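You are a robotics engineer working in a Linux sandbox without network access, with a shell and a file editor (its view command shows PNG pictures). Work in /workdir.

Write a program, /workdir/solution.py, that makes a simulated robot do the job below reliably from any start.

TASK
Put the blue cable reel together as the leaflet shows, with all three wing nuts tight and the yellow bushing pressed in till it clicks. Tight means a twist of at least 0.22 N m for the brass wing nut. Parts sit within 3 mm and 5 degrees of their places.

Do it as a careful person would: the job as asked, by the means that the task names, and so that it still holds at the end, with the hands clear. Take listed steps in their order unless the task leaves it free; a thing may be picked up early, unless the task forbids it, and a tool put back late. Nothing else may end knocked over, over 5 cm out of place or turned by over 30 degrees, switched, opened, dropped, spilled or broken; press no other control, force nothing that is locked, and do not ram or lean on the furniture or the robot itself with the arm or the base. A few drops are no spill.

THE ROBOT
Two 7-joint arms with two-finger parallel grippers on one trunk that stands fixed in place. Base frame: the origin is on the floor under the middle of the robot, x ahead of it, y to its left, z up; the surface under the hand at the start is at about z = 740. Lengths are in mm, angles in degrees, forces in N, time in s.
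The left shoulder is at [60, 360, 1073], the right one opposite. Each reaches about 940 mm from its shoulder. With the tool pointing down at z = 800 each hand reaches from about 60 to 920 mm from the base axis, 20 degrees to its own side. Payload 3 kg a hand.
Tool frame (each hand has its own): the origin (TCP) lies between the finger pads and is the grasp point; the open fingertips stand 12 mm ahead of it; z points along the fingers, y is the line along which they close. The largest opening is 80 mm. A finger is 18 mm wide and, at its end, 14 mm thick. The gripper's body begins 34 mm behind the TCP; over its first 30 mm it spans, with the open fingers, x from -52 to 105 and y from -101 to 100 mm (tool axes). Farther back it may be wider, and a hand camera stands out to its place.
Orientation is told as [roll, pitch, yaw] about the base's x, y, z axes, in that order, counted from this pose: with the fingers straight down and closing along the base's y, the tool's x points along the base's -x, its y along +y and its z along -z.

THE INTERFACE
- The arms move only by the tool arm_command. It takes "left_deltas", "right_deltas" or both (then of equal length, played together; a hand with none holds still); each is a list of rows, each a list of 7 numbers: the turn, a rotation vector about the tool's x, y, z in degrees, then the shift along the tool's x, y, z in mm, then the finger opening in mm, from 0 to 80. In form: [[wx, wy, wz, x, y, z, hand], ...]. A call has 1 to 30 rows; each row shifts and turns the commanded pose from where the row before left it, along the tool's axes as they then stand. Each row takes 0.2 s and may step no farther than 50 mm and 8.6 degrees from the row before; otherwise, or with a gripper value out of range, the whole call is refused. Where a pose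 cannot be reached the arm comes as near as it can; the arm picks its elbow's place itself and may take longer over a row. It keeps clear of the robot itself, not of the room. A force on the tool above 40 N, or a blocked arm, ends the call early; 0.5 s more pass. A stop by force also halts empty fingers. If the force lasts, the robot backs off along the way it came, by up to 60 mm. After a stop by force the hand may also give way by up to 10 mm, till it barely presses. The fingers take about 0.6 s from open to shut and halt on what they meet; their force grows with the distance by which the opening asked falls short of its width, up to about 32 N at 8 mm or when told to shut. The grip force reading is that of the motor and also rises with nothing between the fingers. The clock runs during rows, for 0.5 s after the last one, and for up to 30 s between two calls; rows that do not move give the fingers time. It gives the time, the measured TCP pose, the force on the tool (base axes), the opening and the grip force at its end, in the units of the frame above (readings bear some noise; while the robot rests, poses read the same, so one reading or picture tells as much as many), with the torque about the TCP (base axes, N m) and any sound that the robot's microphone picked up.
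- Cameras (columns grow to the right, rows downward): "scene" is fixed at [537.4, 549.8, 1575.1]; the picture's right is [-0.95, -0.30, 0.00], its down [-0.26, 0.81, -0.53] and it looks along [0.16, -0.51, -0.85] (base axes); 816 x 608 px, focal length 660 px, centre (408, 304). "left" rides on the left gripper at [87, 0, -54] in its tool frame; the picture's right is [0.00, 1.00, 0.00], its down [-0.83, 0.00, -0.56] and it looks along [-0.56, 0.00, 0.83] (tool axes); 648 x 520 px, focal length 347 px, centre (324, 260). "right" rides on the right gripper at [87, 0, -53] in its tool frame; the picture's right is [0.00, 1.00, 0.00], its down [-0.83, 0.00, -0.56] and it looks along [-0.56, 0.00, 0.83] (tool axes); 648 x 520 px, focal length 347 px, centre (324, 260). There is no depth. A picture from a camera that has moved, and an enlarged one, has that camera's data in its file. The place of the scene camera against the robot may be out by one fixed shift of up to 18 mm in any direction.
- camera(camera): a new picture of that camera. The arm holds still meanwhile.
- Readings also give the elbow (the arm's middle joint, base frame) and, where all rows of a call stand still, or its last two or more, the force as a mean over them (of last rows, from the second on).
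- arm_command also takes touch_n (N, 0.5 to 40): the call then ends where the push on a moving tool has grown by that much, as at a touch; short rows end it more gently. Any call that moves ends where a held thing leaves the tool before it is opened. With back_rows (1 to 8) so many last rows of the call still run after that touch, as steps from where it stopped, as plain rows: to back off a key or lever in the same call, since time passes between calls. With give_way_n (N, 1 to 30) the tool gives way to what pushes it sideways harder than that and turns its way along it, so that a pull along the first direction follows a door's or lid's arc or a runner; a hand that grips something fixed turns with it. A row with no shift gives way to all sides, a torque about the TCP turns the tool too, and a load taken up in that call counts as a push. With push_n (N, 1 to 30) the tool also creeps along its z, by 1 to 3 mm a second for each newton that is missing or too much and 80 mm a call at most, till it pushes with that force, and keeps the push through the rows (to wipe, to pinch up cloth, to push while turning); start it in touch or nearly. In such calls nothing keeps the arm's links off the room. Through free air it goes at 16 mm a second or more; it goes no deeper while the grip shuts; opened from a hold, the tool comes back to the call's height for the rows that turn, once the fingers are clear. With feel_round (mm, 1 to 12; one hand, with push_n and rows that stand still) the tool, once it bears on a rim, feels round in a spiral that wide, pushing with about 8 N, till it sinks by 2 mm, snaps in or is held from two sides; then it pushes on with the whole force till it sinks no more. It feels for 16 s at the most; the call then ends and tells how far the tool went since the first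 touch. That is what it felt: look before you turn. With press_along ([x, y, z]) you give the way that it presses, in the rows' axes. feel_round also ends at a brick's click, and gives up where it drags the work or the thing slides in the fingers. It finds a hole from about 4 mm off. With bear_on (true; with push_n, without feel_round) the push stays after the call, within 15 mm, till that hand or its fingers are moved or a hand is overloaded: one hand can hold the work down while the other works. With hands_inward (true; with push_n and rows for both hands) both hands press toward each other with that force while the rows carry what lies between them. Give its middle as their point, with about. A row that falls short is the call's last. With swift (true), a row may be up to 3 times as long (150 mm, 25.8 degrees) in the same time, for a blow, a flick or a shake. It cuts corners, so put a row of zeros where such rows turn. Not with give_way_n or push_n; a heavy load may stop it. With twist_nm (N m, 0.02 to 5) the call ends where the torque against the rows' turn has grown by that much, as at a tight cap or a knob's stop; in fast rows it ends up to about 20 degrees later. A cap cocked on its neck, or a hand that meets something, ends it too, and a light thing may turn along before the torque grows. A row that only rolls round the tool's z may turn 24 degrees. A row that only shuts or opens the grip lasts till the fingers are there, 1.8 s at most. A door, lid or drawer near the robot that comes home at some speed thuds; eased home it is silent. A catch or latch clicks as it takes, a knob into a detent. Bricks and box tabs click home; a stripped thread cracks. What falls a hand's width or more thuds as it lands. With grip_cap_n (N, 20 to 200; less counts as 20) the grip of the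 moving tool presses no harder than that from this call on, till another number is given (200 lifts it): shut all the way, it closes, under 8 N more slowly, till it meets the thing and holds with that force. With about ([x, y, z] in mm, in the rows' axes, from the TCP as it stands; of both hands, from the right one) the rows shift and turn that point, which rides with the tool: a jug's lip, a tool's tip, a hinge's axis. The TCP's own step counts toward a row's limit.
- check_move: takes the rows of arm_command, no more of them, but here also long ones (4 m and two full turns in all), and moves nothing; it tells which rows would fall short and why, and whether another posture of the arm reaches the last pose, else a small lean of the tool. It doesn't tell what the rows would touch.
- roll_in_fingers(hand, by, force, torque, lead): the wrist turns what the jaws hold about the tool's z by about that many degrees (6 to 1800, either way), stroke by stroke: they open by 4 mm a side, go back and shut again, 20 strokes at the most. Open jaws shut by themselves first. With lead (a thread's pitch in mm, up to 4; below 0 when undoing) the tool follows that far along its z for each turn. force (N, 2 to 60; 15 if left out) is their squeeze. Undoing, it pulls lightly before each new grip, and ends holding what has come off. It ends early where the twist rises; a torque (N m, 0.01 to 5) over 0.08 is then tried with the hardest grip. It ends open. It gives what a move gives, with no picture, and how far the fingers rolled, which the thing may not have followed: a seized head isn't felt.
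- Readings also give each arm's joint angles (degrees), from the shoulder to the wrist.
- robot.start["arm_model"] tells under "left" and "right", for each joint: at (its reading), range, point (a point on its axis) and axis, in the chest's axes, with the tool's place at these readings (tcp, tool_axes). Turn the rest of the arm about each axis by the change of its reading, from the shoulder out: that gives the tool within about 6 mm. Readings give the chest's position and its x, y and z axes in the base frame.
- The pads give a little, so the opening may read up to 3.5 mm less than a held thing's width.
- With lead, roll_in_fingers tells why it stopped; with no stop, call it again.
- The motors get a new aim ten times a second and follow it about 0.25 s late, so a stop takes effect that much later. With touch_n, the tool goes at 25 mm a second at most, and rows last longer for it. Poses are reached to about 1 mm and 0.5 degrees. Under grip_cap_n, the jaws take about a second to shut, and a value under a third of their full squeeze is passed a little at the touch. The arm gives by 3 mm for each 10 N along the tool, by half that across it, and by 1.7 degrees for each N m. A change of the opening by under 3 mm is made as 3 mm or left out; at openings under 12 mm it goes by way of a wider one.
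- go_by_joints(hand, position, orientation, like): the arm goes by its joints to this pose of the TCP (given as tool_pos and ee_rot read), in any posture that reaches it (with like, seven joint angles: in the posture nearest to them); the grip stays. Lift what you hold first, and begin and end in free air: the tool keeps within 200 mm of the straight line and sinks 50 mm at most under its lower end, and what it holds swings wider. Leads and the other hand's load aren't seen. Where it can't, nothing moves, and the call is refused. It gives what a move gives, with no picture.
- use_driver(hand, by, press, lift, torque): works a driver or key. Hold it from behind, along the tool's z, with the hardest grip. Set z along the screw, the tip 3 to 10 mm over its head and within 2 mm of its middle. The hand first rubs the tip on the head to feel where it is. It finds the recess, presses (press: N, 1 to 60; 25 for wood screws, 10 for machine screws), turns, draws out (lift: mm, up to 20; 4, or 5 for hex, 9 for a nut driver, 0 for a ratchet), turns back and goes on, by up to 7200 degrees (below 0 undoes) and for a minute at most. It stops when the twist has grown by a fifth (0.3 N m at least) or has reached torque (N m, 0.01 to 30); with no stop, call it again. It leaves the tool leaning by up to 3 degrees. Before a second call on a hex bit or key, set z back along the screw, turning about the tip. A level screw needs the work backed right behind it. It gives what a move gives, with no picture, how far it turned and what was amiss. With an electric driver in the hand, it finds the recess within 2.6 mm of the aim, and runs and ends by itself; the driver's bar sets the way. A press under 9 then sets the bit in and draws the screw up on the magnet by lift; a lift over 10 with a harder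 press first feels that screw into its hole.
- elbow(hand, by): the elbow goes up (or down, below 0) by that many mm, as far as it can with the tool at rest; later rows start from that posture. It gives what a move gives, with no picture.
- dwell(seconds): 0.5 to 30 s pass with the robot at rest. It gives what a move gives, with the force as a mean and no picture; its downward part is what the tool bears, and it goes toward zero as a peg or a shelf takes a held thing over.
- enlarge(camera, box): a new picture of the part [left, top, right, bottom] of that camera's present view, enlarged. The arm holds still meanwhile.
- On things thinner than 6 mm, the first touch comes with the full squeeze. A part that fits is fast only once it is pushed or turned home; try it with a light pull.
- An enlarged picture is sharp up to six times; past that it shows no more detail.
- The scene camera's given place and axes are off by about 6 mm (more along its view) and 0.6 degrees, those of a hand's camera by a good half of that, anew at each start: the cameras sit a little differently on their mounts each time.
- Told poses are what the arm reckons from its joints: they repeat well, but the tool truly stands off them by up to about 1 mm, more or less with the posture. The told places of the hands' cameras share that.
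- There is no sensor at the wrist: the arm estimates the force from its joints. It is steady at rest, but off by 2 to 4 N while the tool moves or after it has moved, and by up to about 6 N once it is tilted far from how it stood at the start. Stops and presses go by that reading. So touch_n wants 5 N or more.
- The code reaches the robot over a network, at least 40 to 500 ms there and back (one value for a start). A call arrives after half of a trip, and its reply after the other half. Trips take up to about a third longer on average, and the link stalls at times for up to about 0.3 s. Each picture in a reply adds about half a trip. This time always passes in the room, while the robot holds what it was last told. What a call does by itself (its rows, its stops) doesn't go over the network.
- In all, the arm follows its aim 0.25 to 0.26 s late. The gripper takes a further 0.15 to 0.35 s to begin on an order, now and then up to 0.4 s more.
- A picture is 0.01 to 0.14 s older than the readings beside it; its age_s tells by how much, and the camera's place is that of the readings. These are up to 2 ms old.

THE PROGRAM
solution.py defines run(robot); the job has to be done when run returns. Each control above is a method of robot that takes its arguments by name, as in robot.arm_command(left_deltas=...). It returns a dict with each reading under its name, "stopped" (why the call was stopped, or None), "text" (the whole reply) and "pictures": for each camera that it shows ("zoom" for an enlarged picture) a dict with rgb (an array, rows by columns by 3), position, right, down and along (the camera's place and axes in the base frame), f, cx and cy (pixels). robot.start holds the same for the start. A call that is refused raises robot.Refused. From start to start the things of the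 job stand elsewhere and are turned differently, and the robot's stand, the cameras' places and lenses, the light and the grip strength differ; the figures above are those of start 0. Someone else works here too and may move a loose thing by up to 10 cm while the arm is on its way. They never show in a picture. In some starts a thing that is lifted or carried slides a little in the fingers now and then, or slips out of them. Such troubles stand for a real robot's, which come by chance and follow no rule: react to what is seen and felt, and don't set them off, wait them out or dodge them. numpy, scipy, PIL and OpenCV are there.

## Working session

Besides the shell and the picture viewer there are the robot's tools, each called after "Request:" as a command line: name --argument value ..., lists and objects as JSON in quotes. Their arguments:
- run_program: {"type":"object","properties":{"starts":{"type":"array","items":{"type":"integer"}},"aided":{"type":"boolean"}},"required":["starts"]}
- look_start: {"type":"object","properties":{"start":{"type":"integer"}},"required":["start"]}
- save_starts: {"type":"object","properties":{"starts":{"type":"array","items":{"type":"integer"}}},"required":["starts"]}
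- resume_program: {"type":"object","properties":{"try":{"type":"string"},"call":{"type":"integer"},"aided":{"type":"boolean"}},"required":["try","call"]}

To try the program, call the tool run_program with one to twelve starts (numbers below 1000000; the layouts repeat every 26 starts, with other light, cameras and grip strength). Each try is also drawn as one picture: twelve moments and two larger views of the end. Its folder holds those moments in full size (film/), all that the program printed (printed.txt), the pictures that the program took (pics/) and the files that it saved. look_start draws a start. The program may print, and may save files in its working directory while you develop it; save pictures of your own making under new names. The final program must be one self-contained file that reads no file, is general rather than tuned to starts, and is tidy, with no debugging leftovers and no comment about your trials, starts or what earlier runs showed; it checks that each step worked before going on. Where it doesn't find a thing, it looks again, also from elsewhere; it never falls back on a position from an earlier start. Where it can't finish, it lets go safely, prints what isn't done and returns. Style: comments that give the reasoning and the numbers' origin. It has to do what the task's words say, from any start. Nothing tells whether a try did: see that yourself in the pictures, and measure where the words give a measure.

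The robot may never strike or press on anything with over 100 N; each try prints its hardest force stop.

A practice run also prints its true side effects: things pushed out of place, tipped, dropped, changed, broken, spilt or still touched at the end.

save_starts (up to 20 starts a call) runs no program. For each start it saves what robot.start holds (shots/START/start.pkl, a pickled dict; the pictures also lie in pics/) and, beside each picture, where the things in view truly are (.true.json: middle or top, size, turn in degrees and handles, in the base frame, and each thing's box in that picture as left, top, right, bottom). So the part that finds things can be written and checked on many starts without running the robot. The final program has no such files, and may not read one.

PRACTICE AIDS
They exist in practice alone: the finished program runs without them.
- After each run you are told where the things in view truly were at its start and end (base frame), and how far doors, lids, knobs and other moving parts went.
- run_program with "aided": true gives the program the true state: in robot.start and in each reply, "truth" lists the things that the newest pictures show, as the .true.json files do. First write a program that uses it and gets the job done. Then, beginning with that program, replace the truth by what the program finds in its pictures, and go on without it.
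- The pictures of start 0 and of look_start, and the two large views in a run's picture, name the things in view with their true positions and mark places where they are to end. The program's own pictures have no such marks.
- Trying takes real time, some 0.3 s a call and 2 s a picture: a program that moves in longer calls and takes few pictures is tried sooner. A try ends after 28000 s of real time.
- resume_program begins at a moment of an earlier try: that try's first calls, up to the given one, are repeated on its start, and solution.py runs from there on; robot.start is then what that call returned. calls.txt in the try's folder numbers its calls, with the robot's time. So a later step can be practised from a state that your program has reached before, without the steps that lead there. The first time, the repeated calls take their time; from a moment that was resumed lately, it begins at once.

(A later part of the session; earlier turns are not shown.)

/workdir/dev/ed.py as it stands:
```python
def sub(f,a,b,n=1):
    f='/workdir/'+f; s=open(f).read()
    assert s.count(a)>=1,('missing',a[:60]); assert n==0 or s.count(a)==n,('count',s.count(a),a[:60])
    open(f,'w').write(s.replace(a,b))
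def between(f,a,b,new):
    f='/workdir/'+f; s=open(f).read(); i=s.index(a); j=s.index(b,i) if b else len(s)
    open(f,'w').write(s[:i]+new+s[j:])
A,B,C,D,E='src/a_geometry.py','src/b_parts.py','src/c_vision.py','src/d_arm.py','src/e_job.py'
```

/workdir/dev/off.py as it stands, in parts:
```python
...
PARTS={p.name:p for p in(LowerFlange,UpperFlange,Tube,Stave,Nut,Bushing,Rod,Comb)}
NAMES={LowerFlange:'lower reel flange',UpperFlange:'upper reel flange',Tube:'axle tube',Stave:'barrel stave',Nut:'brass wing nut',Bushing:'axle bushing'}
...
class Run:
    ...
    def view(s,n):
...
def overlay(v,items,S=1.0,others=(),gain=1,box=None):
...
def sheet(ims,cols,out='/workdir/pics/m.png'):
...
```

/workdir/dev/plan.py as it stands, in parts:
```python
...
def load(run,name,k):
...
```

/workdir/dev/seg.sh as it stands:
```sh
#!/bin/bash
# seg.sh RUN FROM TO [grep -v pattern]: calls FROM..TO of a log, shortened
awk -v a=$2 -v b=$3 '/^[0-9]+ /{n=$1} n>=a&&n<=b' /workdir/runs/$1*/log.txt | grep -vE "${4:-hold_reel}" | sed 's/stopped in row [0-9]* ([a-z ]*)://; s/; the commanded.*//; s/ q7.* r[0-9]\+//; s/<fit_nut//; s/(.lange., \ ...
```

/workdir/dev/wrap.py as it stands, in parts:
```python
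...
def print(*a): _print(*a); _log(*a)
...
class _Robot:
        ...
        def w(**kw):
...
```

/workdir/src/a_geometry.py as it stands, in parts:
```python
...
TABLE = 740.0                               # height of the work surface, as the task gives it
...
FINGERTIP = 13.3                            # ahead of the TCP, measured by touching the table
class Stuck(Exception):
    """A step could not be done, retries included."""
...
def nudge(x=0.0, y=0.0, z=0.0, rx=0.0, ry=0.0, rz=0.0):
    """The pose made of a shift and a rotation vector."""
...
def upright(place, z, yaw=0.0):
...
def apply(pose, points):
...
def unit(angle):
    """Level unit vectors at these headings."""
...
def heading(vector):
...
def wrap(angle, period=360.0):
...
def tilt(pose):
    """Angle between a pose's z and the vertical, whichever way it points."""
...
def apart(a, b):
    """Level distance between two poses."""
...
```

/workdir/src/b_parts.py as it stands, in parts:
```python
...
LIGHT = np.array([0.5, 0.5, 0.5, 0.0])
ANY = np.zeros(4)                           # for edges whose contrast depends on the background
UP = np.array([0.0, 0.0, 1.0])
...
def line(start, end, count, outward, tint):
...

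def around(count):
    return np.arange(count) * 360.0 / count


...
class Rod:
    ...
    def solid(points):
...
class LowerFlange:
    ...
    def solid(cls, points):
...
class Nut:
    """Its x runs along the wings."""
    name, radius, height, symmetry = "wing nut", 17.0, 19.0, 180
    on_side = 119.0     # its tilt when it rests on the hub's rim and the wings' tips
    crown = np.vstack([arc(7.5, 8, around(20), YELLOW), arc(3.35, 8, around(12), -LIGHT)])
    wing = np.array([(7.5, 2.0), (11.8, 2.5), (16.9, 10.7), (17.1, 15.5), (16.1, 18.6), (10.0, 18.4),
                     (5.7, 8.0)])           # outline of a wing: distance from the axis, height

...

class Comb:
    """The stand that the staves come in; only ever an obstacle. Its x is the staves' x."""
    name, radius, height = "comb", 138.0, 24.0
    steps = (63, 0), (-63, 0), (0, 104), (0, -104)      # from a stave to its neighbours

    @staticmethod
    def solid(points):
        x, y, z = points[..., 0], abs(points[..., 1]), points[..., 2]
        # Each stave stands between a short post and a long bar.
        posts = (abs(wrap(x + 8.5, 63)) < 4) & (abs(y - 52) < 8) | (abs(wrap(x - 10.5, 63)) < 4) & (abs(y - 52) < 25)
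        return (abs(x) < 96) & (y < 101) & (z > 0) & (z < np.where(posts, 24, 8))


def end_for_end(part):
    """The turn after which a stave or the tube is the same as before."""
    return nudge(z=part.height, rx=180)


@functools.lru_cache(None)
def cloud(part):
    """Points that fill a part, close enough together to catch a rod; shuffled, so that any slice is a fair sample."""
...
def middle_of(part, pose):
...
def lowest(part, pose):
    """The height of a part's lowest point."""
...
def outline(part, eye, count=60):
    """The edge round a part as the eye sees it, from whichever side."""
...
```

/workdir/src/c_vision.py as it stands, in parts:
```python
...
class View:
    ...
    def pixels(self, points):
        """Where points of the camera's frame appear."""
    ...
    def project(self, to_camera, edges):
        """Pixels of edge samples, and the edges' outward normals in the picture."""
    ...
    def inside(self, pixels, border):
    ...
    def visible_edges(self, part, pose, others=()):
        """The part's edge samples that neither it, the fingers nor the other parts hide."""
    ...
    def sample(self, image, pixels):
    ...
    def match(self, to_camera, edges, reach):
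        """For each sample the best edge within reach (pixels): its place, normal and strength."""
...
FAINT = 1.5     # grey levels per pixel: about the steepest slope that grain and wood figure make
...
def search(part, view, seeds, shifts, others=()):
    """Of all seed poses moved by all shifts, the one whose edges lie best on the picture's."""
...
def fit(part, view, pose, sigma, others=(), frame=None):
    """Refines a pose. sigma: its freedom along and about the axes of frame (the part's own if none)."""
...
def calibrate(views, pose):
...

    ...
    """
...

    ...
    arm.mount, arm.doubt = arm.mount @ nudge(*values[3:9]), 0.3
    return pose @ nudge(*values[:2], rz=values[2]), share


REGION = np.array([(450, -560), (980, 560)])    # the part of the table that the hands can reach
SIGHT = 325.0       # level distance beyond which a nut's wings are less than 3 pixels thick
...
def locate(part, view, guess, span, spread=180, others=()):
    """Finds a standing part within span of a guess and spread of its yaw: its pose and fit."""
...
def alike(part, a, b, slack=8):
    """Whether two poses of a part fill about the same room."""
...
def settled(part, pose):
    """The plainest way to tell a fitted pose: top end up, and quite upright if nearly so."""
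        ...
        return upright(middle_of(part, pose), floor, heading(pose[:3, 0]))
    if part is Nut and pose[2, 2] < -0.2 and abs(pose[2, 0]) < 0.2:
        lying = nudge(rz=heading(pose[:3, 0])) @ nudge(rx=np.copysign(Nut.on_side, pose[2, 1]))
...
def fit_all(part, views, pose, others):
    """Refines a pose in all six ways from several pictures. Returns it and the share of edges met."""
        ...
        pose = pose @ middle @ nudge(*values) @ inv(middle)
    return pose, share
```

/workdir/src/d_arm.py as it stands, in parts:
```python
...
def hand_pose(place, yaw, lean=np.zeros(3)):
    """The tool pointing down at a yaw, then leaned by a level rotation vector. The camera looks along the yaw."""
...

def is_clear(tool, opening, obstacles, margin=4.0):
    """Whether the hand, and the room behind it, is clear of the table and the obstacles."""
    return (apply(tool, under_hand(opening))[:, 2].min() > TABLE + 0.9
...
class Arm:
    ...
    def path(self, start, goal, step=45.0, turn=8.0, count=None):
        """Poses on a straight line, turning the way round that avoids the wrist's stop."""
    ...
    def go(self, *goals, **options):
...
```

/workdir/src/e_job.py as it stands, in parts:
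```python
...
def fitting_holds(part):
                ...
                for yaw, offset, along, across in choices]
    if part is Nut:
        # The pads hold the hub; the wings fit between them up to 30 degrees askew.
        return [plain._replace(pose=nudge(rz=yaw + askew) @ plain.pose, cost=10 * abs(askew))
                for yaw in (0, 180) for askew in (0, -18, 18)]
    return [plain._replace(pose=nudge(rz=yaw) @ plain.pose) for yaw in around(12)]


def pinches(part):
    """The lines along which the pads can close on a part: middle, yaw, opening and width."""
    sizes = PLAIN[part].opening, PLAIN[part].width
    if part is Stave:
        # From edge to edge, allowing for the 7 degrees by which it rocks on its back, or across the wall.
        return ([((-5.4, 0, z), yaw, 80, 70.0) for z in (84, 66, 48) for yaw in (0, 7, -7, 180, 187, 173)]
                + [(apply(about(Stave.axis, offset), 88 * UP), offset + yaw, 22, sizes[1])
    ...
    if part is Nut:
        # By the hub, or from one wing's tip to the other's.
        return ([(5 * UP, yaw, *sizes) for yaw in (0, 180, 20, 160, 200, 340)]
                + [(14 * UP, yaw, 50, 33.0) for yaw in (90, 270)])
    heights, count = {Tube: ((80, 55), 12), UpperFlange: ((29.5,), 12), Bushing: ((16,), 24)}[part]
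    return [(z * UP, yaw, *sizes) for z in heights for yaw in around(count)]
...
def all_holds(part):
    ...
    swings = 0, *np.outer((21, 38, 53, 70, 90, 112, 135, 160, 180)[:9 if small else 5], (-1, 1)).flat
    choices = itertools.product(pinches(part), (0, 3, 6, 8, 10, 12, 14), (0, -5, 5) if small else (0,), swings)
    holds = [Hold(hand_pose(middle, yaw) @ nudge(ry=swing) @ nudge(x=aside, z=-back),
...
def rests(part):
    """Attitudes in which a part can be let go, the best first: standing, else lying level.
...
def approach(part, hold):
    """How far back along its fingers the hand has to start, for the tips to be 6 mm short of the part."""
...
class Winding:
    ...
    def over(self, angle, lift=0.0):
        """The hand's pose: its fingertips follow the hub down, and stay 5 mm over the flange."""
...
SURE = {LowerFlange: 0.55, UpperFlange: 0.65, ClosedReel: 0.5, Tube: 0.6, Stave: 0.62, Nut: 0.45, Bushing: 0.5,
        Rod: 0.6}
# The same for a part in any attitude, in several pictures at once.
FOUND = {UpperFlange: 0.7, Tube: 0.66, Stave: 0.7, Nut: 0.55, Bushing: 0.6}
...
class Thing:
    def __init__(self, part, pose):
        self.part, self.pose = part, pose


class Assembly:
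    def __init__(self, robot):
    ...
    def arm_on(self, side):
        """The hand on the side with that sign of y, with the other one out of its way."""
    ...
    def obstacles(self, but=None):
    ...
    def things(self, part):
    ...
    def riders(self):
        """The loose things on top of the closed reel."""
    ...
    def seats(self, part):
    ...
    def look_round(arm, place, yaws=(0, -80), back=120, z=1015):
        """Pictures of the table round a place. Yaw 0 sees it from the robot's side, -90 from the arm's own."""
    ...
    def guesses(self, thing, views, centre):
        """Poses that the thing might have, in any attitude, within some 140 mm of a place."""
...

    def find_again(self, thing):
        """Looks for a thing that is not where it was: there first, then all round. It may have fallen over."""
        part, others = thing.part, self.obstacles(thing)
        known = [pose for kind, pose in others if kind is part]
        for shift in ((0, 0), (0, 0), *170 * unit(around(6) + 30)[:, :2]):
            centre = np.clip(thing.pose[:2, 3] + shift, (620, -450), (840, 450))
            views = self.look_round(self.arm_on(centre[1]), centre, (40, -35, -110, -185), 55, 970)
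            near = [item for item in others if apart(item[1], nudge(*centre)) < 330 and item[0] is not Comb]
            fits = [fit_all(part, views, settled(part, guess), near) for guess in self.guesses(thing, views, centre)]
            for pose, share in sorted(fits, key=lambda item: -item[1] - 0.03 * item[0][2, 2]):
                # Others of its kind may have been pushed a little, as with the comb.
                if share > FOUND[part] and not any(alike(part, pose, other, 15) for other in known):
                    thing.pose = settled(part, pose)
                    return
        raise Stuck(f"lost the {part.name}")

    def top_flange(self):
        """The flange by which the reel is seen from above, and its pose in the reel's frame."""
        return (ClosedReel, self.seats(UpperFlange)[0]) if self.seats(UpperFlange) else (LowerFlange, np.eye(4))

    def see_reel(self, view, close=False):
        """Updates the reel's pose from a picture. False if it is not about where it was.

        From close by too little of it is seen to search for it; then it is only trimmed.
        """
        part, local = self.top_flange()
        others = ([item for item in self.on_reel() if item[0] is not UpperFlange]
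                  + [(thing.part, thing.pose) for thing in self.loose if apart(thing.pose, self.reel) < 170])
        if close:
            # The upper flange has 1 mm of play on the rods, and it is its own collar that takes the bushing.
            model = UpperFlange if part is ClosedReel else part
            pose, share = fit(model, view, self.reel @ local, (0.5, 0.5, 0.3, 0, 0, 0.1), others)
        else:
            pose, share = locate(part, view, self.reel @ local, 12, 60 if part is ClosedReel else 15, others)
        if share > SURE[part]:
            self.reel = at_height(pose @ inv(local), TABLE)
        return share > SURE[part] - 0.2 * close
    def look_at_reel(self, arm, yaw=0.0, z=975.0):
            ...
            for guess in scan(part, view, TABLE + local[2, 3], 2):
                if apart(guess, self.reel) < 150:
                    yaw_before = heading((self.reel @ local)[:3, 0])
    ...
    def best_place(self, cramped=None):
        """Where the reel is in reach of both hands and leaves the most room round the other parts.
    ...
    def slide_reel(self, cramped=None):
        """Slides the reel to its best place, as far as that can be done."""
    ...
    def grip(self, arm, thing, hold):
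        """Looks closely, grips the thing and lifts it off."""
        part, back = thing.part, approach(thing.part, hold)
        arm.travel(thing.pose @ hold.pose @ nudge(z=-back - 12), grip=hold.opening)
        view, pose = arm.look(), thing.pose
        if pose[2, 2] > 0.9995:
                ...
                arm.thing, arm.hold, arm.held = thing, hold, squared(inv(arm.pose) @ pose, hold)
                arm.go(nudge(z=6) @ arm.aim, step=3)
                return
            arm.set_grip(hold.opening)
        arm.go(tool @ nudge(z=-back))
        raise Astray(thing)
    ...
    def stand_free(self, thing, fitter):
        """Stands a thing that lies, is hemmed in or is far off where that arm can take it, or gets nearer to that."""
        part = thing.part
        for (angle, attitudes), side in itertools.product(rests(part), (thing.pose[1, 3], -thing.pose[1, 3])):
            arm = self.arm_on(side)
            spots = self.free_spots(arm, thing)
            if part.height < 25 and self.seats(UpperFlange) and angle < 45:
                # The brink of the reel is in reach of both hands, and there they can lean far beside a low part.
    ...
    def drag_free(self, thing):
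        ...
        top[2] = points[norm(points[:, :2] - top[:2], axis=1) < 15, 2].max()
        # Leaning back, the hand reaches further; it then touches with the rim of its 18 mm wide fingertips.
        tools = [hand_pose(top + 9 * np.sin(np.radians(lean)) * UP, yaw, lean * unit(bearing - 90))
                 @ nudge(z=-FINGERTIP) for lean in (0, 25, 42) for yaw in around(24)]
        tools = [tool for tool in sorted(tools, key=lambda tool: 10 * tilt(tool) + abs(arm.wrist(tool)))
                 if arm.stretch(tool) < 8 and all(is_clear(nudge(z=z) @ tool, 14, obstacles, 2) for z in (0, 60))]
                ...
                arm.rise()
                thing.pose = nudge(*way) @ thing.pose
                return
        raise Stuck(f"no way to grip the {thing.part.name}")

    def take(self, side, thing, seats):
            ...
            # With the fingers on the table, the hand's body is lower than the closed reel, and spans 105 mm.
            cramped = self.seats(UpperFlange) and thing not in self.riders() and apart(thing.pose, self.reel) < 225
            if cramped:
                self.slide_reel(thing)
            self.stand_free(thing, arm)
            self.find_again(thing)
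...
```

View /workdir/pics/m.png

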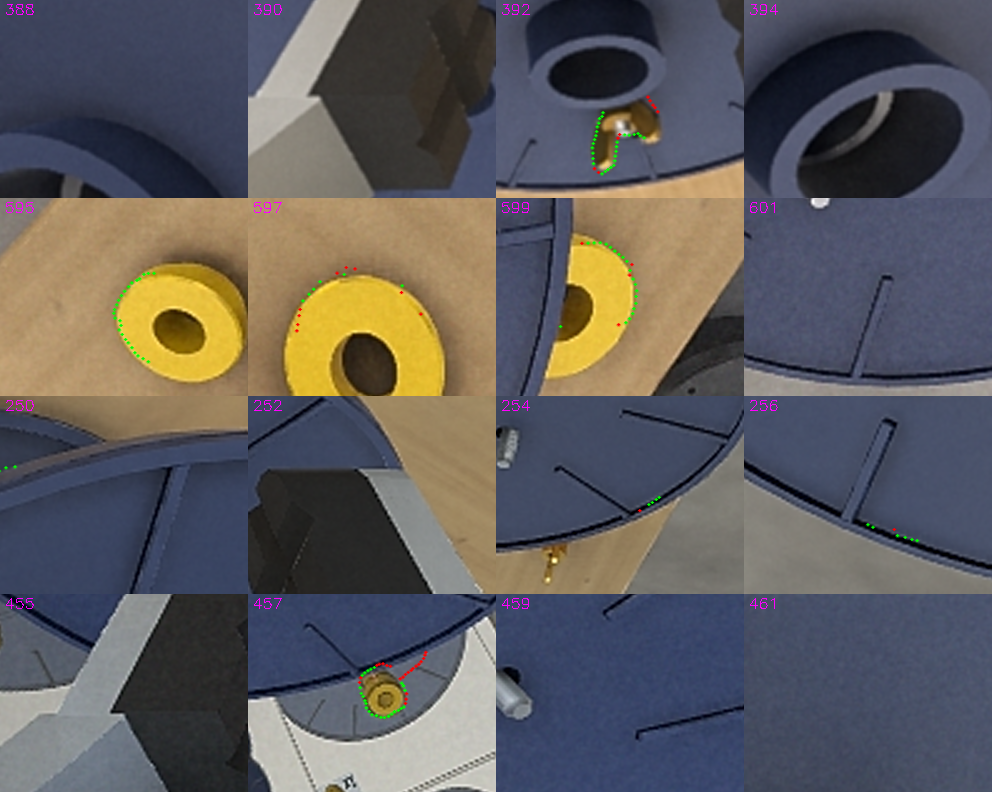

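```bash
cd /workdir; cat > dev/fpset.py <<'E'
exec(open('/workdir/dev/off.py').read())
def evidence(part,v,T,others):
    E=v.visible_edges(part,T,others)
    if len(E)<2: return 0,0
    C=inv(v.pose)@T; at=v.project(C,E)[0]; m,n,s=v.match(C,E,2)
    return int(((norm(m-at,axis=1)<1.2)&(s>2*FAINT)).sum()),len(E)
out=[]
for d in sorted(glob.glob('/workdir/runs/0[56]*_start*')):
    n,st=os.path.basename(d).split('_start')
    if int(n)<51 or not os.path.exists(d+'/log.pkl'): continue
    try: R=Run(int(n),start=st)
    except Exception as e: print('skip',d,e); continue
    cache={}; seen=[]
    for f in R.fits:
        if f['who']!='all' or f['share']<.5: continue
        part=PARTS[f['part']]
        if sum(1 for p,T in seen if p is part and norm((T-f['T'])[:3,3])<3)>=2: continue
        seen.append((part,f['T']))
        others=[(PARTS[p],q) for p,q in f['others']]
        if len(cache)>12: cache={}
        vs=[cache.get(k) or cache.setdefault(k,R.view(k)) for k in f['views']]
        c=apply(f['T'],np.array([-3.9 if part is Stave else 0,0,part.height/2]))
        ts=[t for v in vs for t in v.truth if t['name']==NAMES[part]]
        err=min([norm(c-t['centre']) for t in ts] or [999])
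        known=min([norm(c-middle_of(p,q)) for p,q in others if p is part] or [999])
        pts=apply(f['T'],cloud(part)[:400]); pen=np.any([p.solid(apply(inv(q),pts)) for p,q in others] or [np.zeros(len(pts),bool)],0).mean()
        out.append(dict(run=n+'_'+st,part=part.name,views=f['views'],T=f['T'],share=f['share'],err=err,known=known,pen=pen,low=lowest(part,f['T']),ev=[evidence(part,v,f['T'],others) for v in vs],up=f['T'][2,2]))
pickle.dump(out,open('/workdir/dev/fpset.pkl','wb')); print(len(out))
E
time python3 dev/fpset.py; python3 - <<'E'
import pickle,numpy as np
D=pickle.load(open('/workdir/dev/fpset.pkl','rb'))
F={'wing nut':.55,'bushing':.6,'stave':.7,'axle tube':.66,'upper flange':.7}
for p in F:
    S=[d for d in D if d['part']==p and d['share']>F[p] and d['known']>15]
    T=[d for d in S if d['err']<4.5]; X=[d for d in S if d['err']>=4.5]
    sec=lambda d:sorted(m for m,n in d['ev'])[-2]
    print(p,len(T),'true; second best met:',sorted(map(sec,T))[:14],'median',np.median([sec(d) for d in T] or [0]),'pen',np.round(sorted(d['pen'] for d in T)[-4:],2))
    for d in X[:22]: print('   false',d['run'],d['views'][0],'%.2f err %.0f pen %.2f low %.0f up %.1f'%(d['share'],d['err'],d['pen'],d['low'],d['up']),d['ev'])
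E
```

```text
466
wing nut 188 true; second best met: [0, 4, 15, 15, 18, 19, 22, 26, 31, 36, 41, 41, 41, 42] median 52.0 pen [0.1  0.11 0.12 0.18]
   false 055_81 746 0.56 err 198 pen 0.46 low 751 up -0.1 [(25, 34), (6, 13), (17, 32), (11, 20)]
   false 055_81 746 0.57 err 196 pen 0.28 low 752 up -0.1 [(14, 28), (15, 20), (20, 44), (11, 17)]
   false 056_81 17 0.55 err 195 pen 0.53 low 753 up -0.2 [(22, 34), (7, 13), (14, 34), (12, 19)]
   false 059_136 251 0.58 err 68 pen 0.47 low 750 up -0.2 [(14, 30), (28, 39), (23, 45), (19, 41)]
   false 059_136 391 0.55 err 125 pen 0.65 low 837 up 0.2 [(8, 9), (6, 11), (11, 20), (0, 8)]
   false 059_136 391 0.57 err 97 pen 0.70 low 838 up 0.2 [(7, 14), (5, 5), (11, 16), (6, 15)]
   false 060_138 388 0.56 err 25 pen 0.02 low 858 up 0.6 [(0, 0), (0, 0), (31, 46), (0, 6)]
   false 060_138 388 0.63 err 19 pen 0.00 low 857 up 1.0 [(0, 0), (0, 0), (39, 62), (0, 0)]
   false 060_138 417 0.63 err 166 pen 0.42 low 823 up -0.8 [(5, 7), (8, 11), (2, 2), (0, 3)]
   false 060_139 595 0.80 err 171 pen 0.42 low 746 up 0.1 [(25, 25), (6, 15), (20, 24), (0, 0)]
   false 060_142 455 0.60 err 138 pen 0.00 low 851 up -0.5 [(0, 0), (38, 60), (0, 0), (0, 0)]
   false 060_142 455 0.59 err 135 pen 0.00 low 845 up -0.0 [(0, 0), (25, 47), (0, 0), (0, 0)]
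   false 060_142 696 0.84 err 6 pen 0.00 low 850 up 0.7 [(0, 0), (52, 60), (3, 4), (0, 0)]
   false 060_142 696 0.70 err 15 pen 0.00 low 856 up 1.0 [(0, 0), (50, 75), (7, 7), (0, 0)]
   false 060_142 696 0.69 err 9 pen 0.00 low 853 up 1.0 [(0, 0), (51, 76), (0, 0), (0, 0)]
   false 060_142 808 0.64 err 5 pen 0.11 low 851 up 1.0 [(0, 0), (44, 65), (20, 37), (0, 0)]
   false 060_142 863 0.65 err 6 pen 0.09 low 852 up 1.0 [(0, 0), (44, 64), (19, 33), (0, 0)]
   false 060_157 250 0.66 err 138 pen 0.50 low 750 up -0.3 [(16, 21), (15, 24), (23, 34), (16, 34)]
   false 060_157 250 0.65 err 136 pen 0.50 low 749 up -0.2 [(21, 23), (17, 26), (20, 36), (18, 33)]
   false 060_157 250 0.92 err 195 pen 0.48 low 823 up -0.8 [(3, 3), (0, 0), (4, 5), (6, 7)]
bushing 24 true; second best met: [41, 42, 42, 42, 44, 45, 46, 46, 48, 49, 50, 50, 51, 51] median 50.5 pen [0. 0. 0. 0.]
   false 057_113 442 0.77 err 13 pen 0.00 low 749 up -1.0 [(41, 60), (57, 60), (46, 54), (35, 59)]
   false 060_137 581 0.86 err 10 pen 0.00 low 741 up -0.9 [(48, 59), (47, 56), (42, 58), (58, 60)]
   false 060_137 581 0.83 err 10 pen 0.00 low 749 up -1.0 [(54, 60), (43, 58), (39, 58), (58, 60)]
   false 060_137 605 0.84 err 10 pen 0.00 low 746 up -1.0 [(54, 60), (50, 60), (42, 58), (47, 60)]
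   false 060_156 670 0.84 err 10 pen 0.00 low 747 up -1.0 [(56, 60), (47, 56), (49, 56), (42, 58)]
   false 060_156 670 0.85 err 10 pen 0.00 low 743 up -0.9 [(46, 59), (49, 57), (58, 58), (44, 60)]
   false 060_156 703 0.77 err 10 pen 0.00 low 747 up -1.0 [(34, 60), (47, 55), (53, 60), (44, 60)]
   false 060_156 703 0.78 err 9 pen 0.00 low 743 up -0.9 [(51, 60), (50, 58), (46, 55), (32, 57)]
   false 060_157 663 0.86 err 9 pen 0.00 low 740 up -0.8 [(24, 32), (55, 59), (50, 57), (51, 60)]
   false 060_157 663 0.82 err 10 pen 0.00 low 744 up -0.9 [(27, 30), (47, 51), (49, 60), (51, 60)]
   false 060_157 663 0.80 err 10 pen 0.00 low 743 up -0.9 [(25, 34), (52, 59), (45, 57), (50, 60)]
   false 060_157 663 0.81 err 10 pen 0.00 low 739 up -0.8 [(25, 35), (48, 59), (49, 57), (46, 60)]
   false 060_157 663 0.85 err 11 pen 0.00 low 748 up -1.0 [(21, 32), (52, 57), (47, 60), (51, 60)]
   false 060_157 709 0.81 err 10 pen 0.00 low 746 up -1.0 [(47, 60), (54, 60), (50, 57), (50, 60)]
   false 060_157 709 0.81 err 9 pen 0.00 low 742 up -0.9 [(53, 60), (46, 52), (43, 60), (46, 60)]
   false 060_159 499 0.80 err 8 pen 0.00 low 739 up -0.9 [(24, 29), (48, 56), (55, 60), (41, 60)]
   false 060_159 499 0.77 err 9 pen 0.00 low 743 up -0.9 [(23, 28), (44, 57), (52, 58), (24, 43)]
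   false 060_159 499 0.81 err 8 pen 0.00 low 739 up -0.9 [(21, 27), (48, 59), (53, 60), (42, 60)]
   false 060_159 499 0.73 err 9 pen 0.00 low 748 up -1.0 [(24, 29), (49, 60), (44, 60), (31, 58)]
   false 060_159 534 0.79 err 12 pen 0.00 low 749 up -1.0 [(44, 59), (46, 60), (55, 60), (45, 60)]
   false 060_161 624 0.76 err 9 pen 0.00 low 748 up -1.0 [(52, 60), (50, 58), (47, 58), (36, 60)]
   false 060_161 667 0.74 err 10 pen 0.00 low 747 up -1.0 [(37, 57), (48, 55), (44, 54), (43, 60)]
stave 75 true; second best met: [40, 49, 51, 57, 59, 63, 67, 72, 73, 76, 78, 79, 79, 82] median 96.0 pen [0.02 0.05 0.22 0.34]
   false 054_57 166 0.70 err 5 pen 0.00 low 747 up 1.0 [(66, 104), (96, 121), (71, 105), (54, 68)]
axle tube 6 true; second best met: [46, 49, 50, 54, 91, 91] median 52.0 pen [0. 0. 0. 0.]
upper flange 21 true; second best met: [140, 140, 141, 141, 141, 143, 144, 145, 145, 147, 147, 147, 148, 150] median 147.0 pen [0. 0. 0. 0.]
   false 052_35 230 0.98 err 307 pen 0.81 low 733 up 1.0 [(15, 15), (6, 6), (29, 29), (15, 15)]
   false 055_86 219 0.92 err 317 pen 0.81 low 733 up 1.0 [(6, 6), (11, 15), (29, 30), (16, 16)]
   false 059_107 204 0.79 err 287 pen 0.66 low 734 up 1.0 [(0, 3), (0, 5), (18, 21), (10, 10)]
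real	0m30.111s
user	0m28.885s
sys	0m1.250s
```

```bash
cd /workdir; python3 - <<'E'
import re,glob,collections
C=collections.defaultdict(collections.Counter)
for f in sorted(glob.glob('runs/0[456]*/log.txt')):
    L=open(f).read().split('\n'); last=None; prev=None
    for i,l in enumerate(L):
        m=re.search(r'FOUND wing nut \[(.*?)\] y(\S+) t(\S+) z2 (\S+) xup (\S+) ERR \[(.*?)\].*truetilt (\S+)',l)
        if not m: continue
        z2,xup=float(m[4]),abs(float(m[5])); tt=m[7]
        nxt='none'
        for k in L[i+1:]:
            if 'FOUND' in k: break
            if h:=re.search(r'HOLD \w+ wing nut cost (\d+) w(\d+) lean (\d+) -> (\d+).* t(\S+)$',k): nxt='w%s l%s>%s t%s'%(h[2],h[3],h[4],h[5])
            if 'drag_free<' in k: nxt='drag'
            if 'ASTRAY' in k: nxt+=' FAIL '+k.split("'")[-2]; break
            if 'set_down' in k and 'touch' in k: nxt+=' ok'; break
            if 'start_nut' in k: nxt+=' ok'; break
        if tt!='0': C[(tt,round(xup,1))][nxt]+=1
for k in sorted(C): print(k,dict(C[k]))
E
```

```text
('119', 0.0) {'drag': 10, 'none': 1, 'w33 l7>79 t33.0 ok': 7, 'w33 l16>16 t61.0 FAIL grip': 16, 'w33 l16>16 t61.0 ok': 1, 'w33 l7>79 t33.0 FAIL grip': 1}
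('180', 0.0) {'drag': 1}
('78', 0.1) {'w33 l39>38 t0.0 FAIL grip': 1, 'w33 l35>38 t0.0 FAIL grip': 1, 'w33 l38>38 t0.0 FAIL grip': 1, 'w33 l27>53 t0.0 FAIL grip': 1, 'w33 l49>21 t0.0 FAIL grip': 1, 'w33 l10>70 t0.0 FAIL grip': 1}
('78', 0.2) {'w33 l39>38 t0.0 FAIL grip': 1, 'w33 l12>70 t0.0 FAIL grip': 2, 'w33 l25>53 t0.0 FAIL grip': 1, 'w33 l38>38 t0.0 FAIL grip': 1, 'w33 l14>70 t0.0 FAIL grip': 1, 'w33 l17>70 t0.0 FAIL grip': 1, 'w33 l46>38 t0.0 FAIL grip': 1}
('86', 0.4) {'w14 l0>0 t0.0 ok': 1, 'drag': 8, 'none': 1}
('87', 0.4) {'drag': 1}
('89', 0.5) {'drag': 1}
('90', 0.3) {'drag': 18, 'none': 2}
('90', 0.4) {'drag': 18, 'none': 2}
```

```bash
cd /workdir; cat > dev/fp.py <<'E'
exec(open('/workdir/dev/off.py').read())
ims=[]
for st,near,k in ((141,(648,263),0),(158,(621,468),-1),(140,(764,176),0)):
    R=Run(60,start=st)
    f=[f for f in R.fits if f['who']=='all' and norm(f['T'][:2,3]-near)<4 and f['share']>.6][k]
    for n in f['views']:
        v=R.view(n); c=v.pixels(apply(inv(v.pose),f['T'][:3,3])); c=np.clip(c,(75,75),(573,445))
        ims.append(overlay(v,[(Nut,f['T'])][:n==f['views'][0]],2,(),box=(c[0]-75,c[1]-75,c[0]+75,c[1]+75))[:298,:298])
sheet(ims,4)
E
python3 dev/fp.py
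```

```text
(no output)
```

View /workdir/pics/m.png

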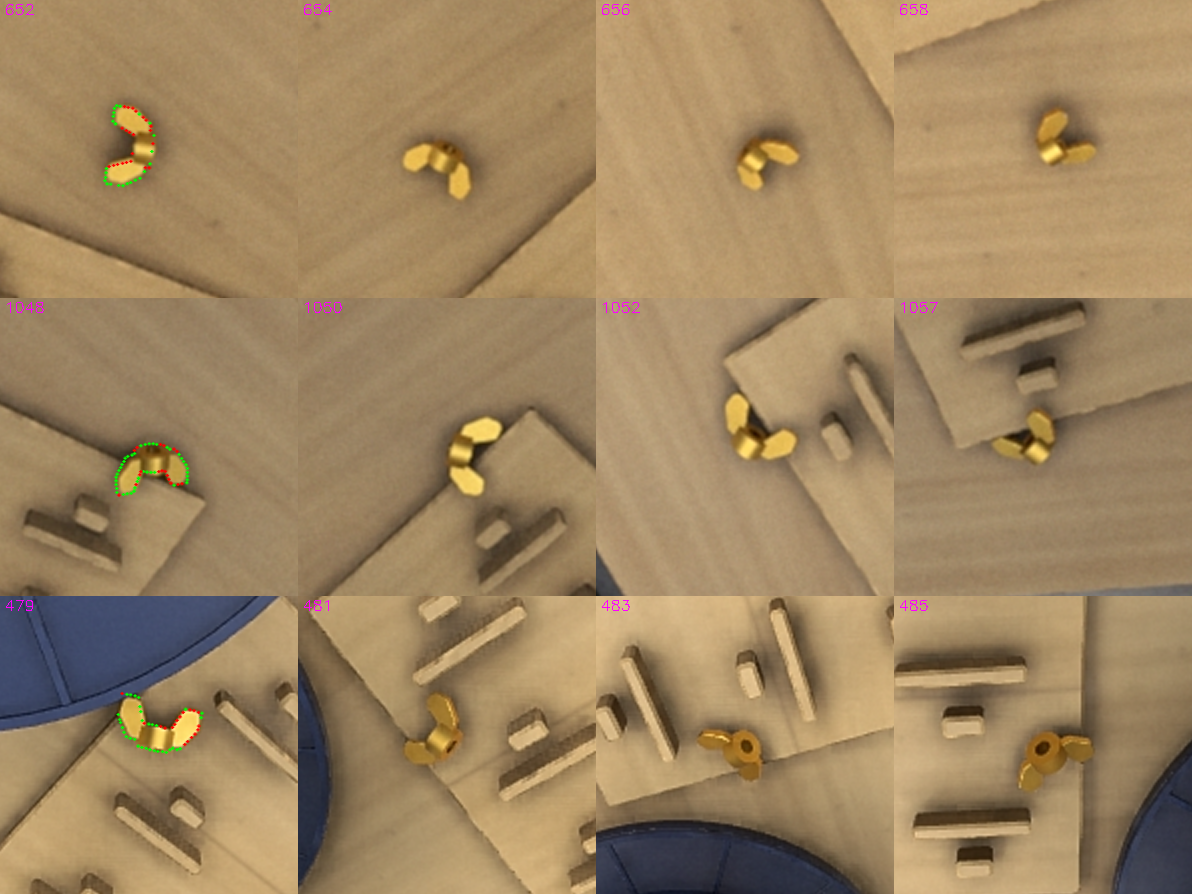

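```bash
cd /workdir; W=150 dev/seg.sh 060_start138 431 438 "look_round|locate_held|   all|check " | head -24; cat > dev/comb.py <<'E'
exec(open('/workdir/dev/off.py').read())
R=Run(60,start=140); acc=[]
ims=[]
for n in (479,481,483,485):
    v=R.view(n); t=[t for t in v.truth if 'comb' in t['name']][0]
    T=upright(t['centre'],TABLE,t['yaw']+90)
    for z in (8,24):
        xs,ys=np.meshgrid(np.arange(-110,110,.5),np.arange(-110,110,.5),indexing='ij')
        P=np.stack([xs,ys,0*xs+z],-1); px=v.pixels(apply(inv(v.pose)@T,P)); im=v.sample(v.rgb,px)[...,:3]*v.inside(px,1)[...,None]
        acc.append(im)
print(t)
for k in (0,1):
    im=np.uint8(np.clip(np.median(acc[k::2],0),0,255)).copy()
    for g in range(-100,101,20): cv2.putText(im,str(g),(int((g+110)*2)-10,10),0,.3,(255,0,0)); cv2.putText(im,str(g),(0,int((g+110)*2)+3),0,.3,(255,0,0))
    ims.append(im)
sheet(ims,2)
E
python3 dev/comb.py
```

```text
 FOUND wing nut [662.1 220.1 740. ] y-109.6 t0.0 z2 1.00 xup -0.00 ERR [3.1 2.1 0.5] y-0.6 truetilt 0
433 l look_at_reel<recover [637.3 61. 975.6] y-0.1 l0.2 m0.09 w 80.0 g 0.1 
 fit locate<see_reel upper flange [434] 0.01 [677.3 60.6 836. ] y33.5 t0.0 ERR [ 58.3 146.6 0.5] y4.5 truetilt 0 
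 fit locate<see_reel upper flange [434] 0.07 [667.6 60.5 836. ] y88.9 t0.0 ERR [ 48.6 146.5 0.5] y59.9 truetilt 0 
435 l look_at_reel<recover [636.6 60.8 999.7] y-0.2 l0.2 m-0.02 w 80.0 g 0.0 
 fit locate<see_reel upper flange [436] 0.02 [675.8 60.8 836. ] y32.4 t0.0 ERR [ 56.8 146.8 0.5] y3.4 truetilt 0 
 fit locate<see_reel upper flange [436] 0.07 [672.6 60.9 836. ] y89.2 t0.0 ERR [ 53.6 146.9 0.5] y-59.8 truetilt 0 
437 l look_at_reel<recover [ 637.6 61.3 1024.6] y-0.2 l0.3 m0.02 w 80.0 g 0.2 
 fit locate<see_reel upper flange [438] 0.01 [678.4 60.9 836. ] y33.4 t0.0 ERR [ 59.4 146.9 0.5] y4.4 truetilt 0 
 fit locate<see_reel upper flange [438] 0.09 [681.6 66.4 836. ] y-21.7 t0.0 ERR [ 62.6 152.4 0.5] y-50.7 truetilt 0 
!! STUCK recover lost sight of the reel line ['recover', 'look_at_reel']
== STATE 438 stuck
{'name': 'stave comb', 'centre': [785.0, 259.0, 752.0], 'size': [200.0, 190.0, 24.0], 'yaw': -92.0, 'tilt': 0, 'foot_top_z': [740.0, 764.0]}
```

View /workdir/pics/m.png

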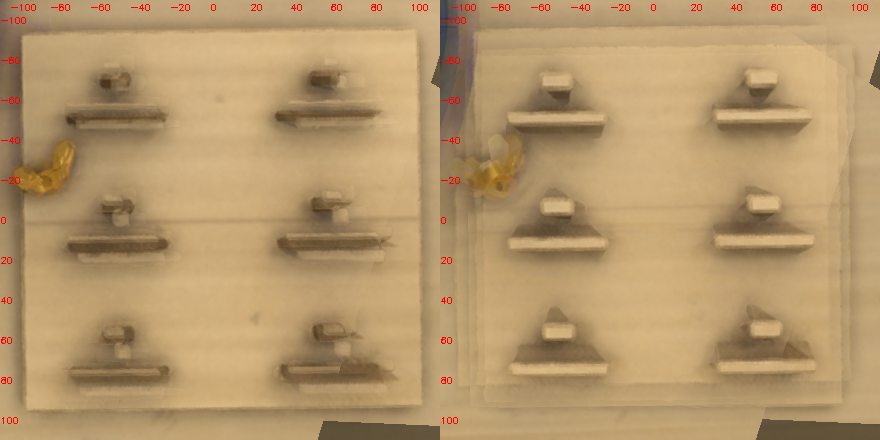

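```bash
cd /workdir; python3 - <<'E'
exec(open('dev/ed.py').read())
sub(B,'''def around(count):''','''def rectangle(x, y, z, half_x, half_y, tint):
    """The edges of a level face, sampled every 8 mm."""
    corners = [np.array([x + a * half_x, y + b * half_y, z]) for a, b in ((1, -1), (1, 1), (-1, 1), (-1, -1), (1, -1))]
    return np.vstack([line(start, end, int(norm(end - start) / 8) + 1, outward, tint)
                      for start, end, outward in zip(corners, corners[1:], unit(around(4)))])


def around(count):''')
between(B,'class Comb:','def end_for_end','''class Comb:
    """The stand that the staves come in; only ever an obstacle. Its x is the staves' x."""
    name, radius, height, symmetry = "comb", 138.0, 24.0, 360
    steps = (63, 0), (-63, 0), (0, 104), (0, -104)      # from a stave to its neighbours

    @staticmethod
    def edges(eye):
        # Each stave stands between a short post and a long bar, whose tops are lighter than their sides.
        return np.vstack([rectangle(x + offset, y, 24, *halves, LIGHT) for x in (-62.5, 0, 62.5) for y in (-52, 52)
                          for offset, *halves in ((-7.5, 3, 7.5), (11, 2.7, 24))] + [rectangle(0, 0, 8, 95, 100, ANY)])

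    @staticmethod
    def solid(points):
        x, y, z = points[..., 0], abs(abs(points[..., 1]) - 52), points[..., 2]
        posts = (abs(wrap(x + 7.5, 62.5)) < 3.6) & (y < 8) | (abs(wrap(x - 11, 62.5)) < 3.3) & (y < 24.5)
        return (abs(x) < 96) & (abs(points[..., 1]) < 101) & (z > 0) & (z < np.where(posts, 24, 8))


''')
sub(B,'''    on_side = 119.0     # its tilt when it rests on the hub's rim and the wings' tips
''','''    on_side = 119.0     # its tilt when it rests on the hub's rim and the wings' tips
    on_wing = 20.0      # its roll when it rests on the hub's side and one wing
''')
between(C,'    if part is Nut and pose[2, 2] < -0.2','    return pose\n\n\ndef fit_all','''    if part is Nut:
        low = lowest(part, pose)
        floor = floors[np.argmin(abs(floors - low))]
        ways = (Nut.on_side, 0), (90, Nut.on_wing), (90, -Nut.on_wing)
        for (tip, roll), sign in itertools.product(ways, (-1, 1)):
            attitude = nudge(rx=sign * tip) @ nudge(rz=roll)
            turn = pose @ inv(attitude)
            # Within 14 degrees of a way in which it can lie.
            if abs(floor - low) < 3 and turn[2, 2] > 0.97:
                lying = nudge(rz=heading(turn[:3, 0])) @ attitude
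                middle = middle_of(part, pose) - middle_of(part, lying)
                return nudge(*middle[:2], floor - lowest(part, lying)) @ lying
''')
open('src/c_vision.py','a').write('''
def is_confirmed(part, views, pose, others):
    """Whether two pictures each show 30 samples of the part's edges, which is half of a small part's outline.

    What one picture alone shows may be a drawing on the leaflet, or a like part further off.
    """
    met = [fit(part, view, pose, np.zeros(6), others)[1] * len(view.visible_edges(part, pose, others))
           for view in views]
    return sorted(met)[-2] >= 30

''' .replace('\ndef is_c','\ndef is_c',1))
s=open('src/c_vision.py').read().replace('return pose, share\n\n\n\ndef is_c','return pose, share\n\n\ndef is_c').rstrip('\n')+'\n\n\n'; open('src/c_vision.py','w').write(s)
sub(E,'''        # By the hub, or from one wing's tip to the other's.
        return ([(5 * UP, yaw, *sizes) for yaw in (0, 180, 20, 160, 200, 340)]
                + [(14 * UP, yaw, 50, 33.0) for yaw in (90, 270)])
''','''        # By the hub, or from one wing's tip to the other's; that also askew, for a nut that rests on one wing.
        return ([(5 * UP, yaw, *sizes) for yaw in (0, 180, 20, 160, 200, 340)]
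                + [(14 * UP, yaw + roll, 46, 33 - abs(roll) / 20) for yaw in (90, 270)
                   for roll in (0, -Nut.on_wing, Nut.on_wing)])
''')
sub(E,'(0, 3, 6, 8, 10, 12, 14)','(0, 3, 5, 7, 8, 10, 12, 14)')
sub(E,'''        self.part, self.pose = part, pose

''','''        self.part, self.pose = part, pose
        self.misses = 0     # how many grips in a row have failed

''')
between(E,'    def find_again','    def top_flange','''    def find_again(self, thing):
        """Looks for a thing that is not where it was: there first, then all round. It may have fallen over."""
        part, others = thing.part, self.obstacles(thing)
        known = [pose for kind, pose in others if kind is part]
        centres = [thing.pose[:2, 3] + shift for shift in ((0, 0), (0, 0), *170 * unit(around(6) + 30)[:, :2])]
        glimpses = []
        while centres:
            centre = np.clip(centres.pop(0), (620, -450), (840, 450))
            views = self.look_round(self.arm_on(centre[1]), centre, (40, -35, -110, -185), 55, 970)
            near = [item for item in others if apart(item[1], nudge(*centre)) < 330 and item[0] is not Comb]
            fits = [fit_all(part, views, settled(part, guess), near) for guess in self.guesses(thing, views, centre)]
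            for pose, share in sorted(fits, key=lambda item: -item[1] - 0.03 * item[0][2, 2]):
                # Others of its kind may have been pushed a little, as with the comb.
                if share < FOUND[part] or any(alike(part, pose, other, 15) for other in known):
                    continue
                if is_confirmed(part, views, pose, near):
                    thing.pose = settled(part, pose)
                    self.see_comb(views, thing, near)
                    return
                if len(glimpses) < 3 and all(apart(pose, other) > 40 for other in glimpses):
                    glimpses.append(pose)
                    centres.insert(0, pose[:2, 3])
        raise Stuck(f"lost the {part.name}")

    def see_comb(self, views, thing, others):
        """Updates the comb's pose if the thing is near it: the comb is light, and may have been pushed."""
        comb, others = self.things(Comb)[0], others + [(thing.part, thing.pose)]
        if apart(comb.pose, thing.pose) < 230:
            view = max(views, key=lambda view: len(view.visible_edges(Comb, comb.pose, others)))
            for span in (12, 40, 80):
                pose, share = locate(Comb, view, comb.pose, span, 15, others)
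                if share > SURE[Comb]:
                    comb.pose = pose
                    return

''')
sub(E,'''        Rod: 0.6}''','''        Rod: 0.6, Comb: 0.6}''')
sub(E,'if apart(guess, self.reel) < 150:','if apart(guess, self.reel) < 200:')
sub(E,'''        part, back = thing.part, approach(thing.part, hold)
''','''        part, back = thing.part, approach(thing.part, hold)
        thing.misses += 1
''')
sub(E,'''                arm.go(nudge(z=6) @ arm.aim, step=3)
                return
''','''                arm.go(nudge(z=6) @ arm.aim, step=3)
                thing.misses = 0
                return
''')
sub(E,'''        part = thing.part
        for (angle, attitudes), side in itertools.product(rests(part), (thing.pose[1, 3], -thing.pose[1, 3])):
''','''        part = thing.part
        # A grip that has failed twice is not tried again until the thing lies elsewhere.
        sides = (thing.pose[1, 3], -thing.pose[1, 3]) if thing.misses < 2 else ()
        for (angle, attitudes), side in itertools.product(rests(part), sides):
''')
sub(E,'''        # Leaning back, the hand reaches further; it then touches with the rim of its 18 mm wide fingertips.
        tools = [hand_pose(top + 9 * np.sin(np.radians(lean)) * UP, yaw, lean * unit(bearing - 90))
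                 @ nudge(z=-FINGERTIP) for lean in (0, 25, 42) for yaw in around(24)]
''','''        # Leaning, the hand reaches further or past a neighbour; it then touches with its 18 mm wide fingertips' rim.
        tools = [hand_pose(top + 9 * np.sin(np.radians(lean)) * UP, yaw, lean * unit(yaw - 90)) @ nudge(z=-FINGERTIP)
                 for lean in (0, 25, -25, 42, -42) for yaw in bearing + around(24)]
''')
sub(E,'''                thing.pose = nudge(*way) @ thing.pose
                return
''','''                thing.pose, thing.misses = nudge(*way) @ thing.pose, 0
                return
''')
sub(E,'''            if cramped:
                self.slide_reel()
''','''            if self.seats(UpperFlange) and tilt(thing.pose) < 5 and apart(self.best_place(), self.reel) > 30:
                self.slide_reel()
''')
sub(E,'''            cramped = self.seats(UpperFlange) and thing not in self.riders() and apart(thing.pose, self.reel) < 225
            if cramped:
''','''            if self.seats(UpperFlange) and thing not in self.riders() and apart(thing.pose, self.reel) < 225:
''')
E
cat > dev/comb.py <<'E'
exec(open('/workdir/dev/off.py').read())
rng=np.random.default_rng(0); res=[]
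for run,st in [(60,s) for s in (137,138,139,140,141,142,156,157,158,159,160,161)]+[(59,s) for s in (104,105,107,131,132)]:
    R=Run(run,start=st); groups=[]
    for f in R.fits:
        if f['who']=='all' and f['views'] not in [g['views'] for g in groups]: groups.append(f)
    k=0
    for f in groups[::max(1,len(groups)//5)]:
        vs=[R.view(n) for n in f['views']]; t=[t for v in vs for t in v.truth if 'comb' in t['name']]
        if not t or norm(np.array(t[0]['centre'][:2])-f['T'][:2,3])>230 or k>1: continue
        k+=1; T=upright(t[0]['centre'],TABLE,t[0]['yaw']+90); others=[(PARTS[p],q) for p,q in f['others']]
        out=[]
        for d in (5,30,70):
            G=nudge(*d*unit(rng.uniform(0,360)))@T@nudge(rz=rng.uniform(-1,1)*min(d/3,13)); t0=time.time()
            v=max(vs,key=lambda v:len(v.visible_edges(Comb,G,others))); tr=[]
            for span in (12,40,80):
                P,s=locate(Comb,v,G,span,15,others); tr.append('%.2f/%.0f'%(s,apart(P,T)))
                if apart(P,T)<3: break
            out.append(' '.join(tr))
        print(run,st,f['part'][:5],len(v.visible_edges(Comb,T,others)),' | '.join(out),'%.1fs'%(time.time()-t0),(inv(T)@P)[:2,3],flush=True)
E
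python3 dev/comb.py
```

```text
60 138 wing  221 0.89/0 | 0.44/18 0.95/0 | 0.31/77 0.44/103 0.90/0 1.3s [0.06 0.3 ]
60 138 wing  65 0.86/2 | 0.36/28 0.87/2 | 0.39/73 0.61/103 0.64/104 0.9s [  -1.   -104.21]
60 140 wing  216 0.87/1 | 0.41/18 0.84/3 | 0.34/71 0.32/81 0.88/1 1.2s [-1.03  1.04]
60 140 wing  232 0.93/1 | 0.44/18 0.93/1 | 0.22/83 0.31/101 0.93/1 1.3s [-0.98 -0.52]
60 141 stave 177 0.89/2 | 0.46/16 0.90/2 | 0.23/69 0.45/27 0.90/2 1.2s [-1.85 -1.59]
60 141 wing  213 0.88/3 | 0.35/12 0.88/3 | 0.52/66 0.52/66 0.88/3 1.2s [-2.82 -0.77]
60 142 wing  197 0.84/0 | 0.40/19 0.84/0 | 0.17/65 0.47/62 0.47/62 1.2s [-61.6    2.23]
60 142 wing  228 0.95/2 | 0.41/13 0.94/1 | 0.40/80 0.49/102 0.96/2 1.3s [-1.51 -0.69]
60 156 wing  232 0.75/1 | 0.45/20 0.74/1 | 0.24/63 0.33/83 0.80/2 1.2s [-1.08  1.32]
60 156 wing  211 0.74/3 | 0.45/21 0.71/2 | 0.33/66 0.42/97 0.75/4 1.3s [-2.71 -2.82]
60 157 wing  232 0.91/1 | 0.33/17 0.91/1 | 0.17/78 0.47/103 0.91/1 1.3s [-1.41  0.18]
60 157 wing  193 0.93/2 | 0.32/13 0.92/2 | 0.10/76 0.21/26 0.91/2 1.3s [-1.51  1.45]
60 158 wing  198 0.85/3 0.85/3 0.85/3 | 0.35/20 0.86/3 0.86/3 | 0.31/67 0.53/65 0.86/3 1.3s [-1.91  2.92]
60 158 wing  232 0.85/3 | 0.50/19 0.85/3 | 0.44/65 0.44/65 0.85/3 0.9s [-2.24  1.5 ]
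60 159 wing  232 0.97/1 | 0.52/22 0.97/1 | 0.23/61 0.35/80 0.97/1 1.3s [-1.05 -0.96]
60 159 wing  223 0.95/2 | 0.41/18 0.94/2 | 0.63/61 0.63/61 0.95/2 1.5s [-1.1 -1.7]
60 160 axle  108 0.72/2 | 0.39/24 0.75/2 | 0.30/66 0.30/66 0.37/14 0.9s [ 5.86 12.91]
60 160 axle  73 0.69/2 | 0.49/29 0.70/2 | 0.23/67 0.44/62 0.71/1 0.7s [-0.35 -0.47]
60 161 wing  208 0.93/2 | 0.68/11 0.94/2 | 0.22/60 0.33/71 0.97/3 1.2s [-2.65 -0.62]
60 161 wing  210 0.96/2 | 0.50/17 0.95/2 | 0.32/70 0.73/61 0.95/2 1.1s [-1.49 -1.37]Traceback (most recent call last):
  File "/workdir/dev/comb.py", line 4, in <module>
    R=Run(run,start=st); groups=[]
  File "<string>", line 12, in __init__
IndexError: list index out of range
```

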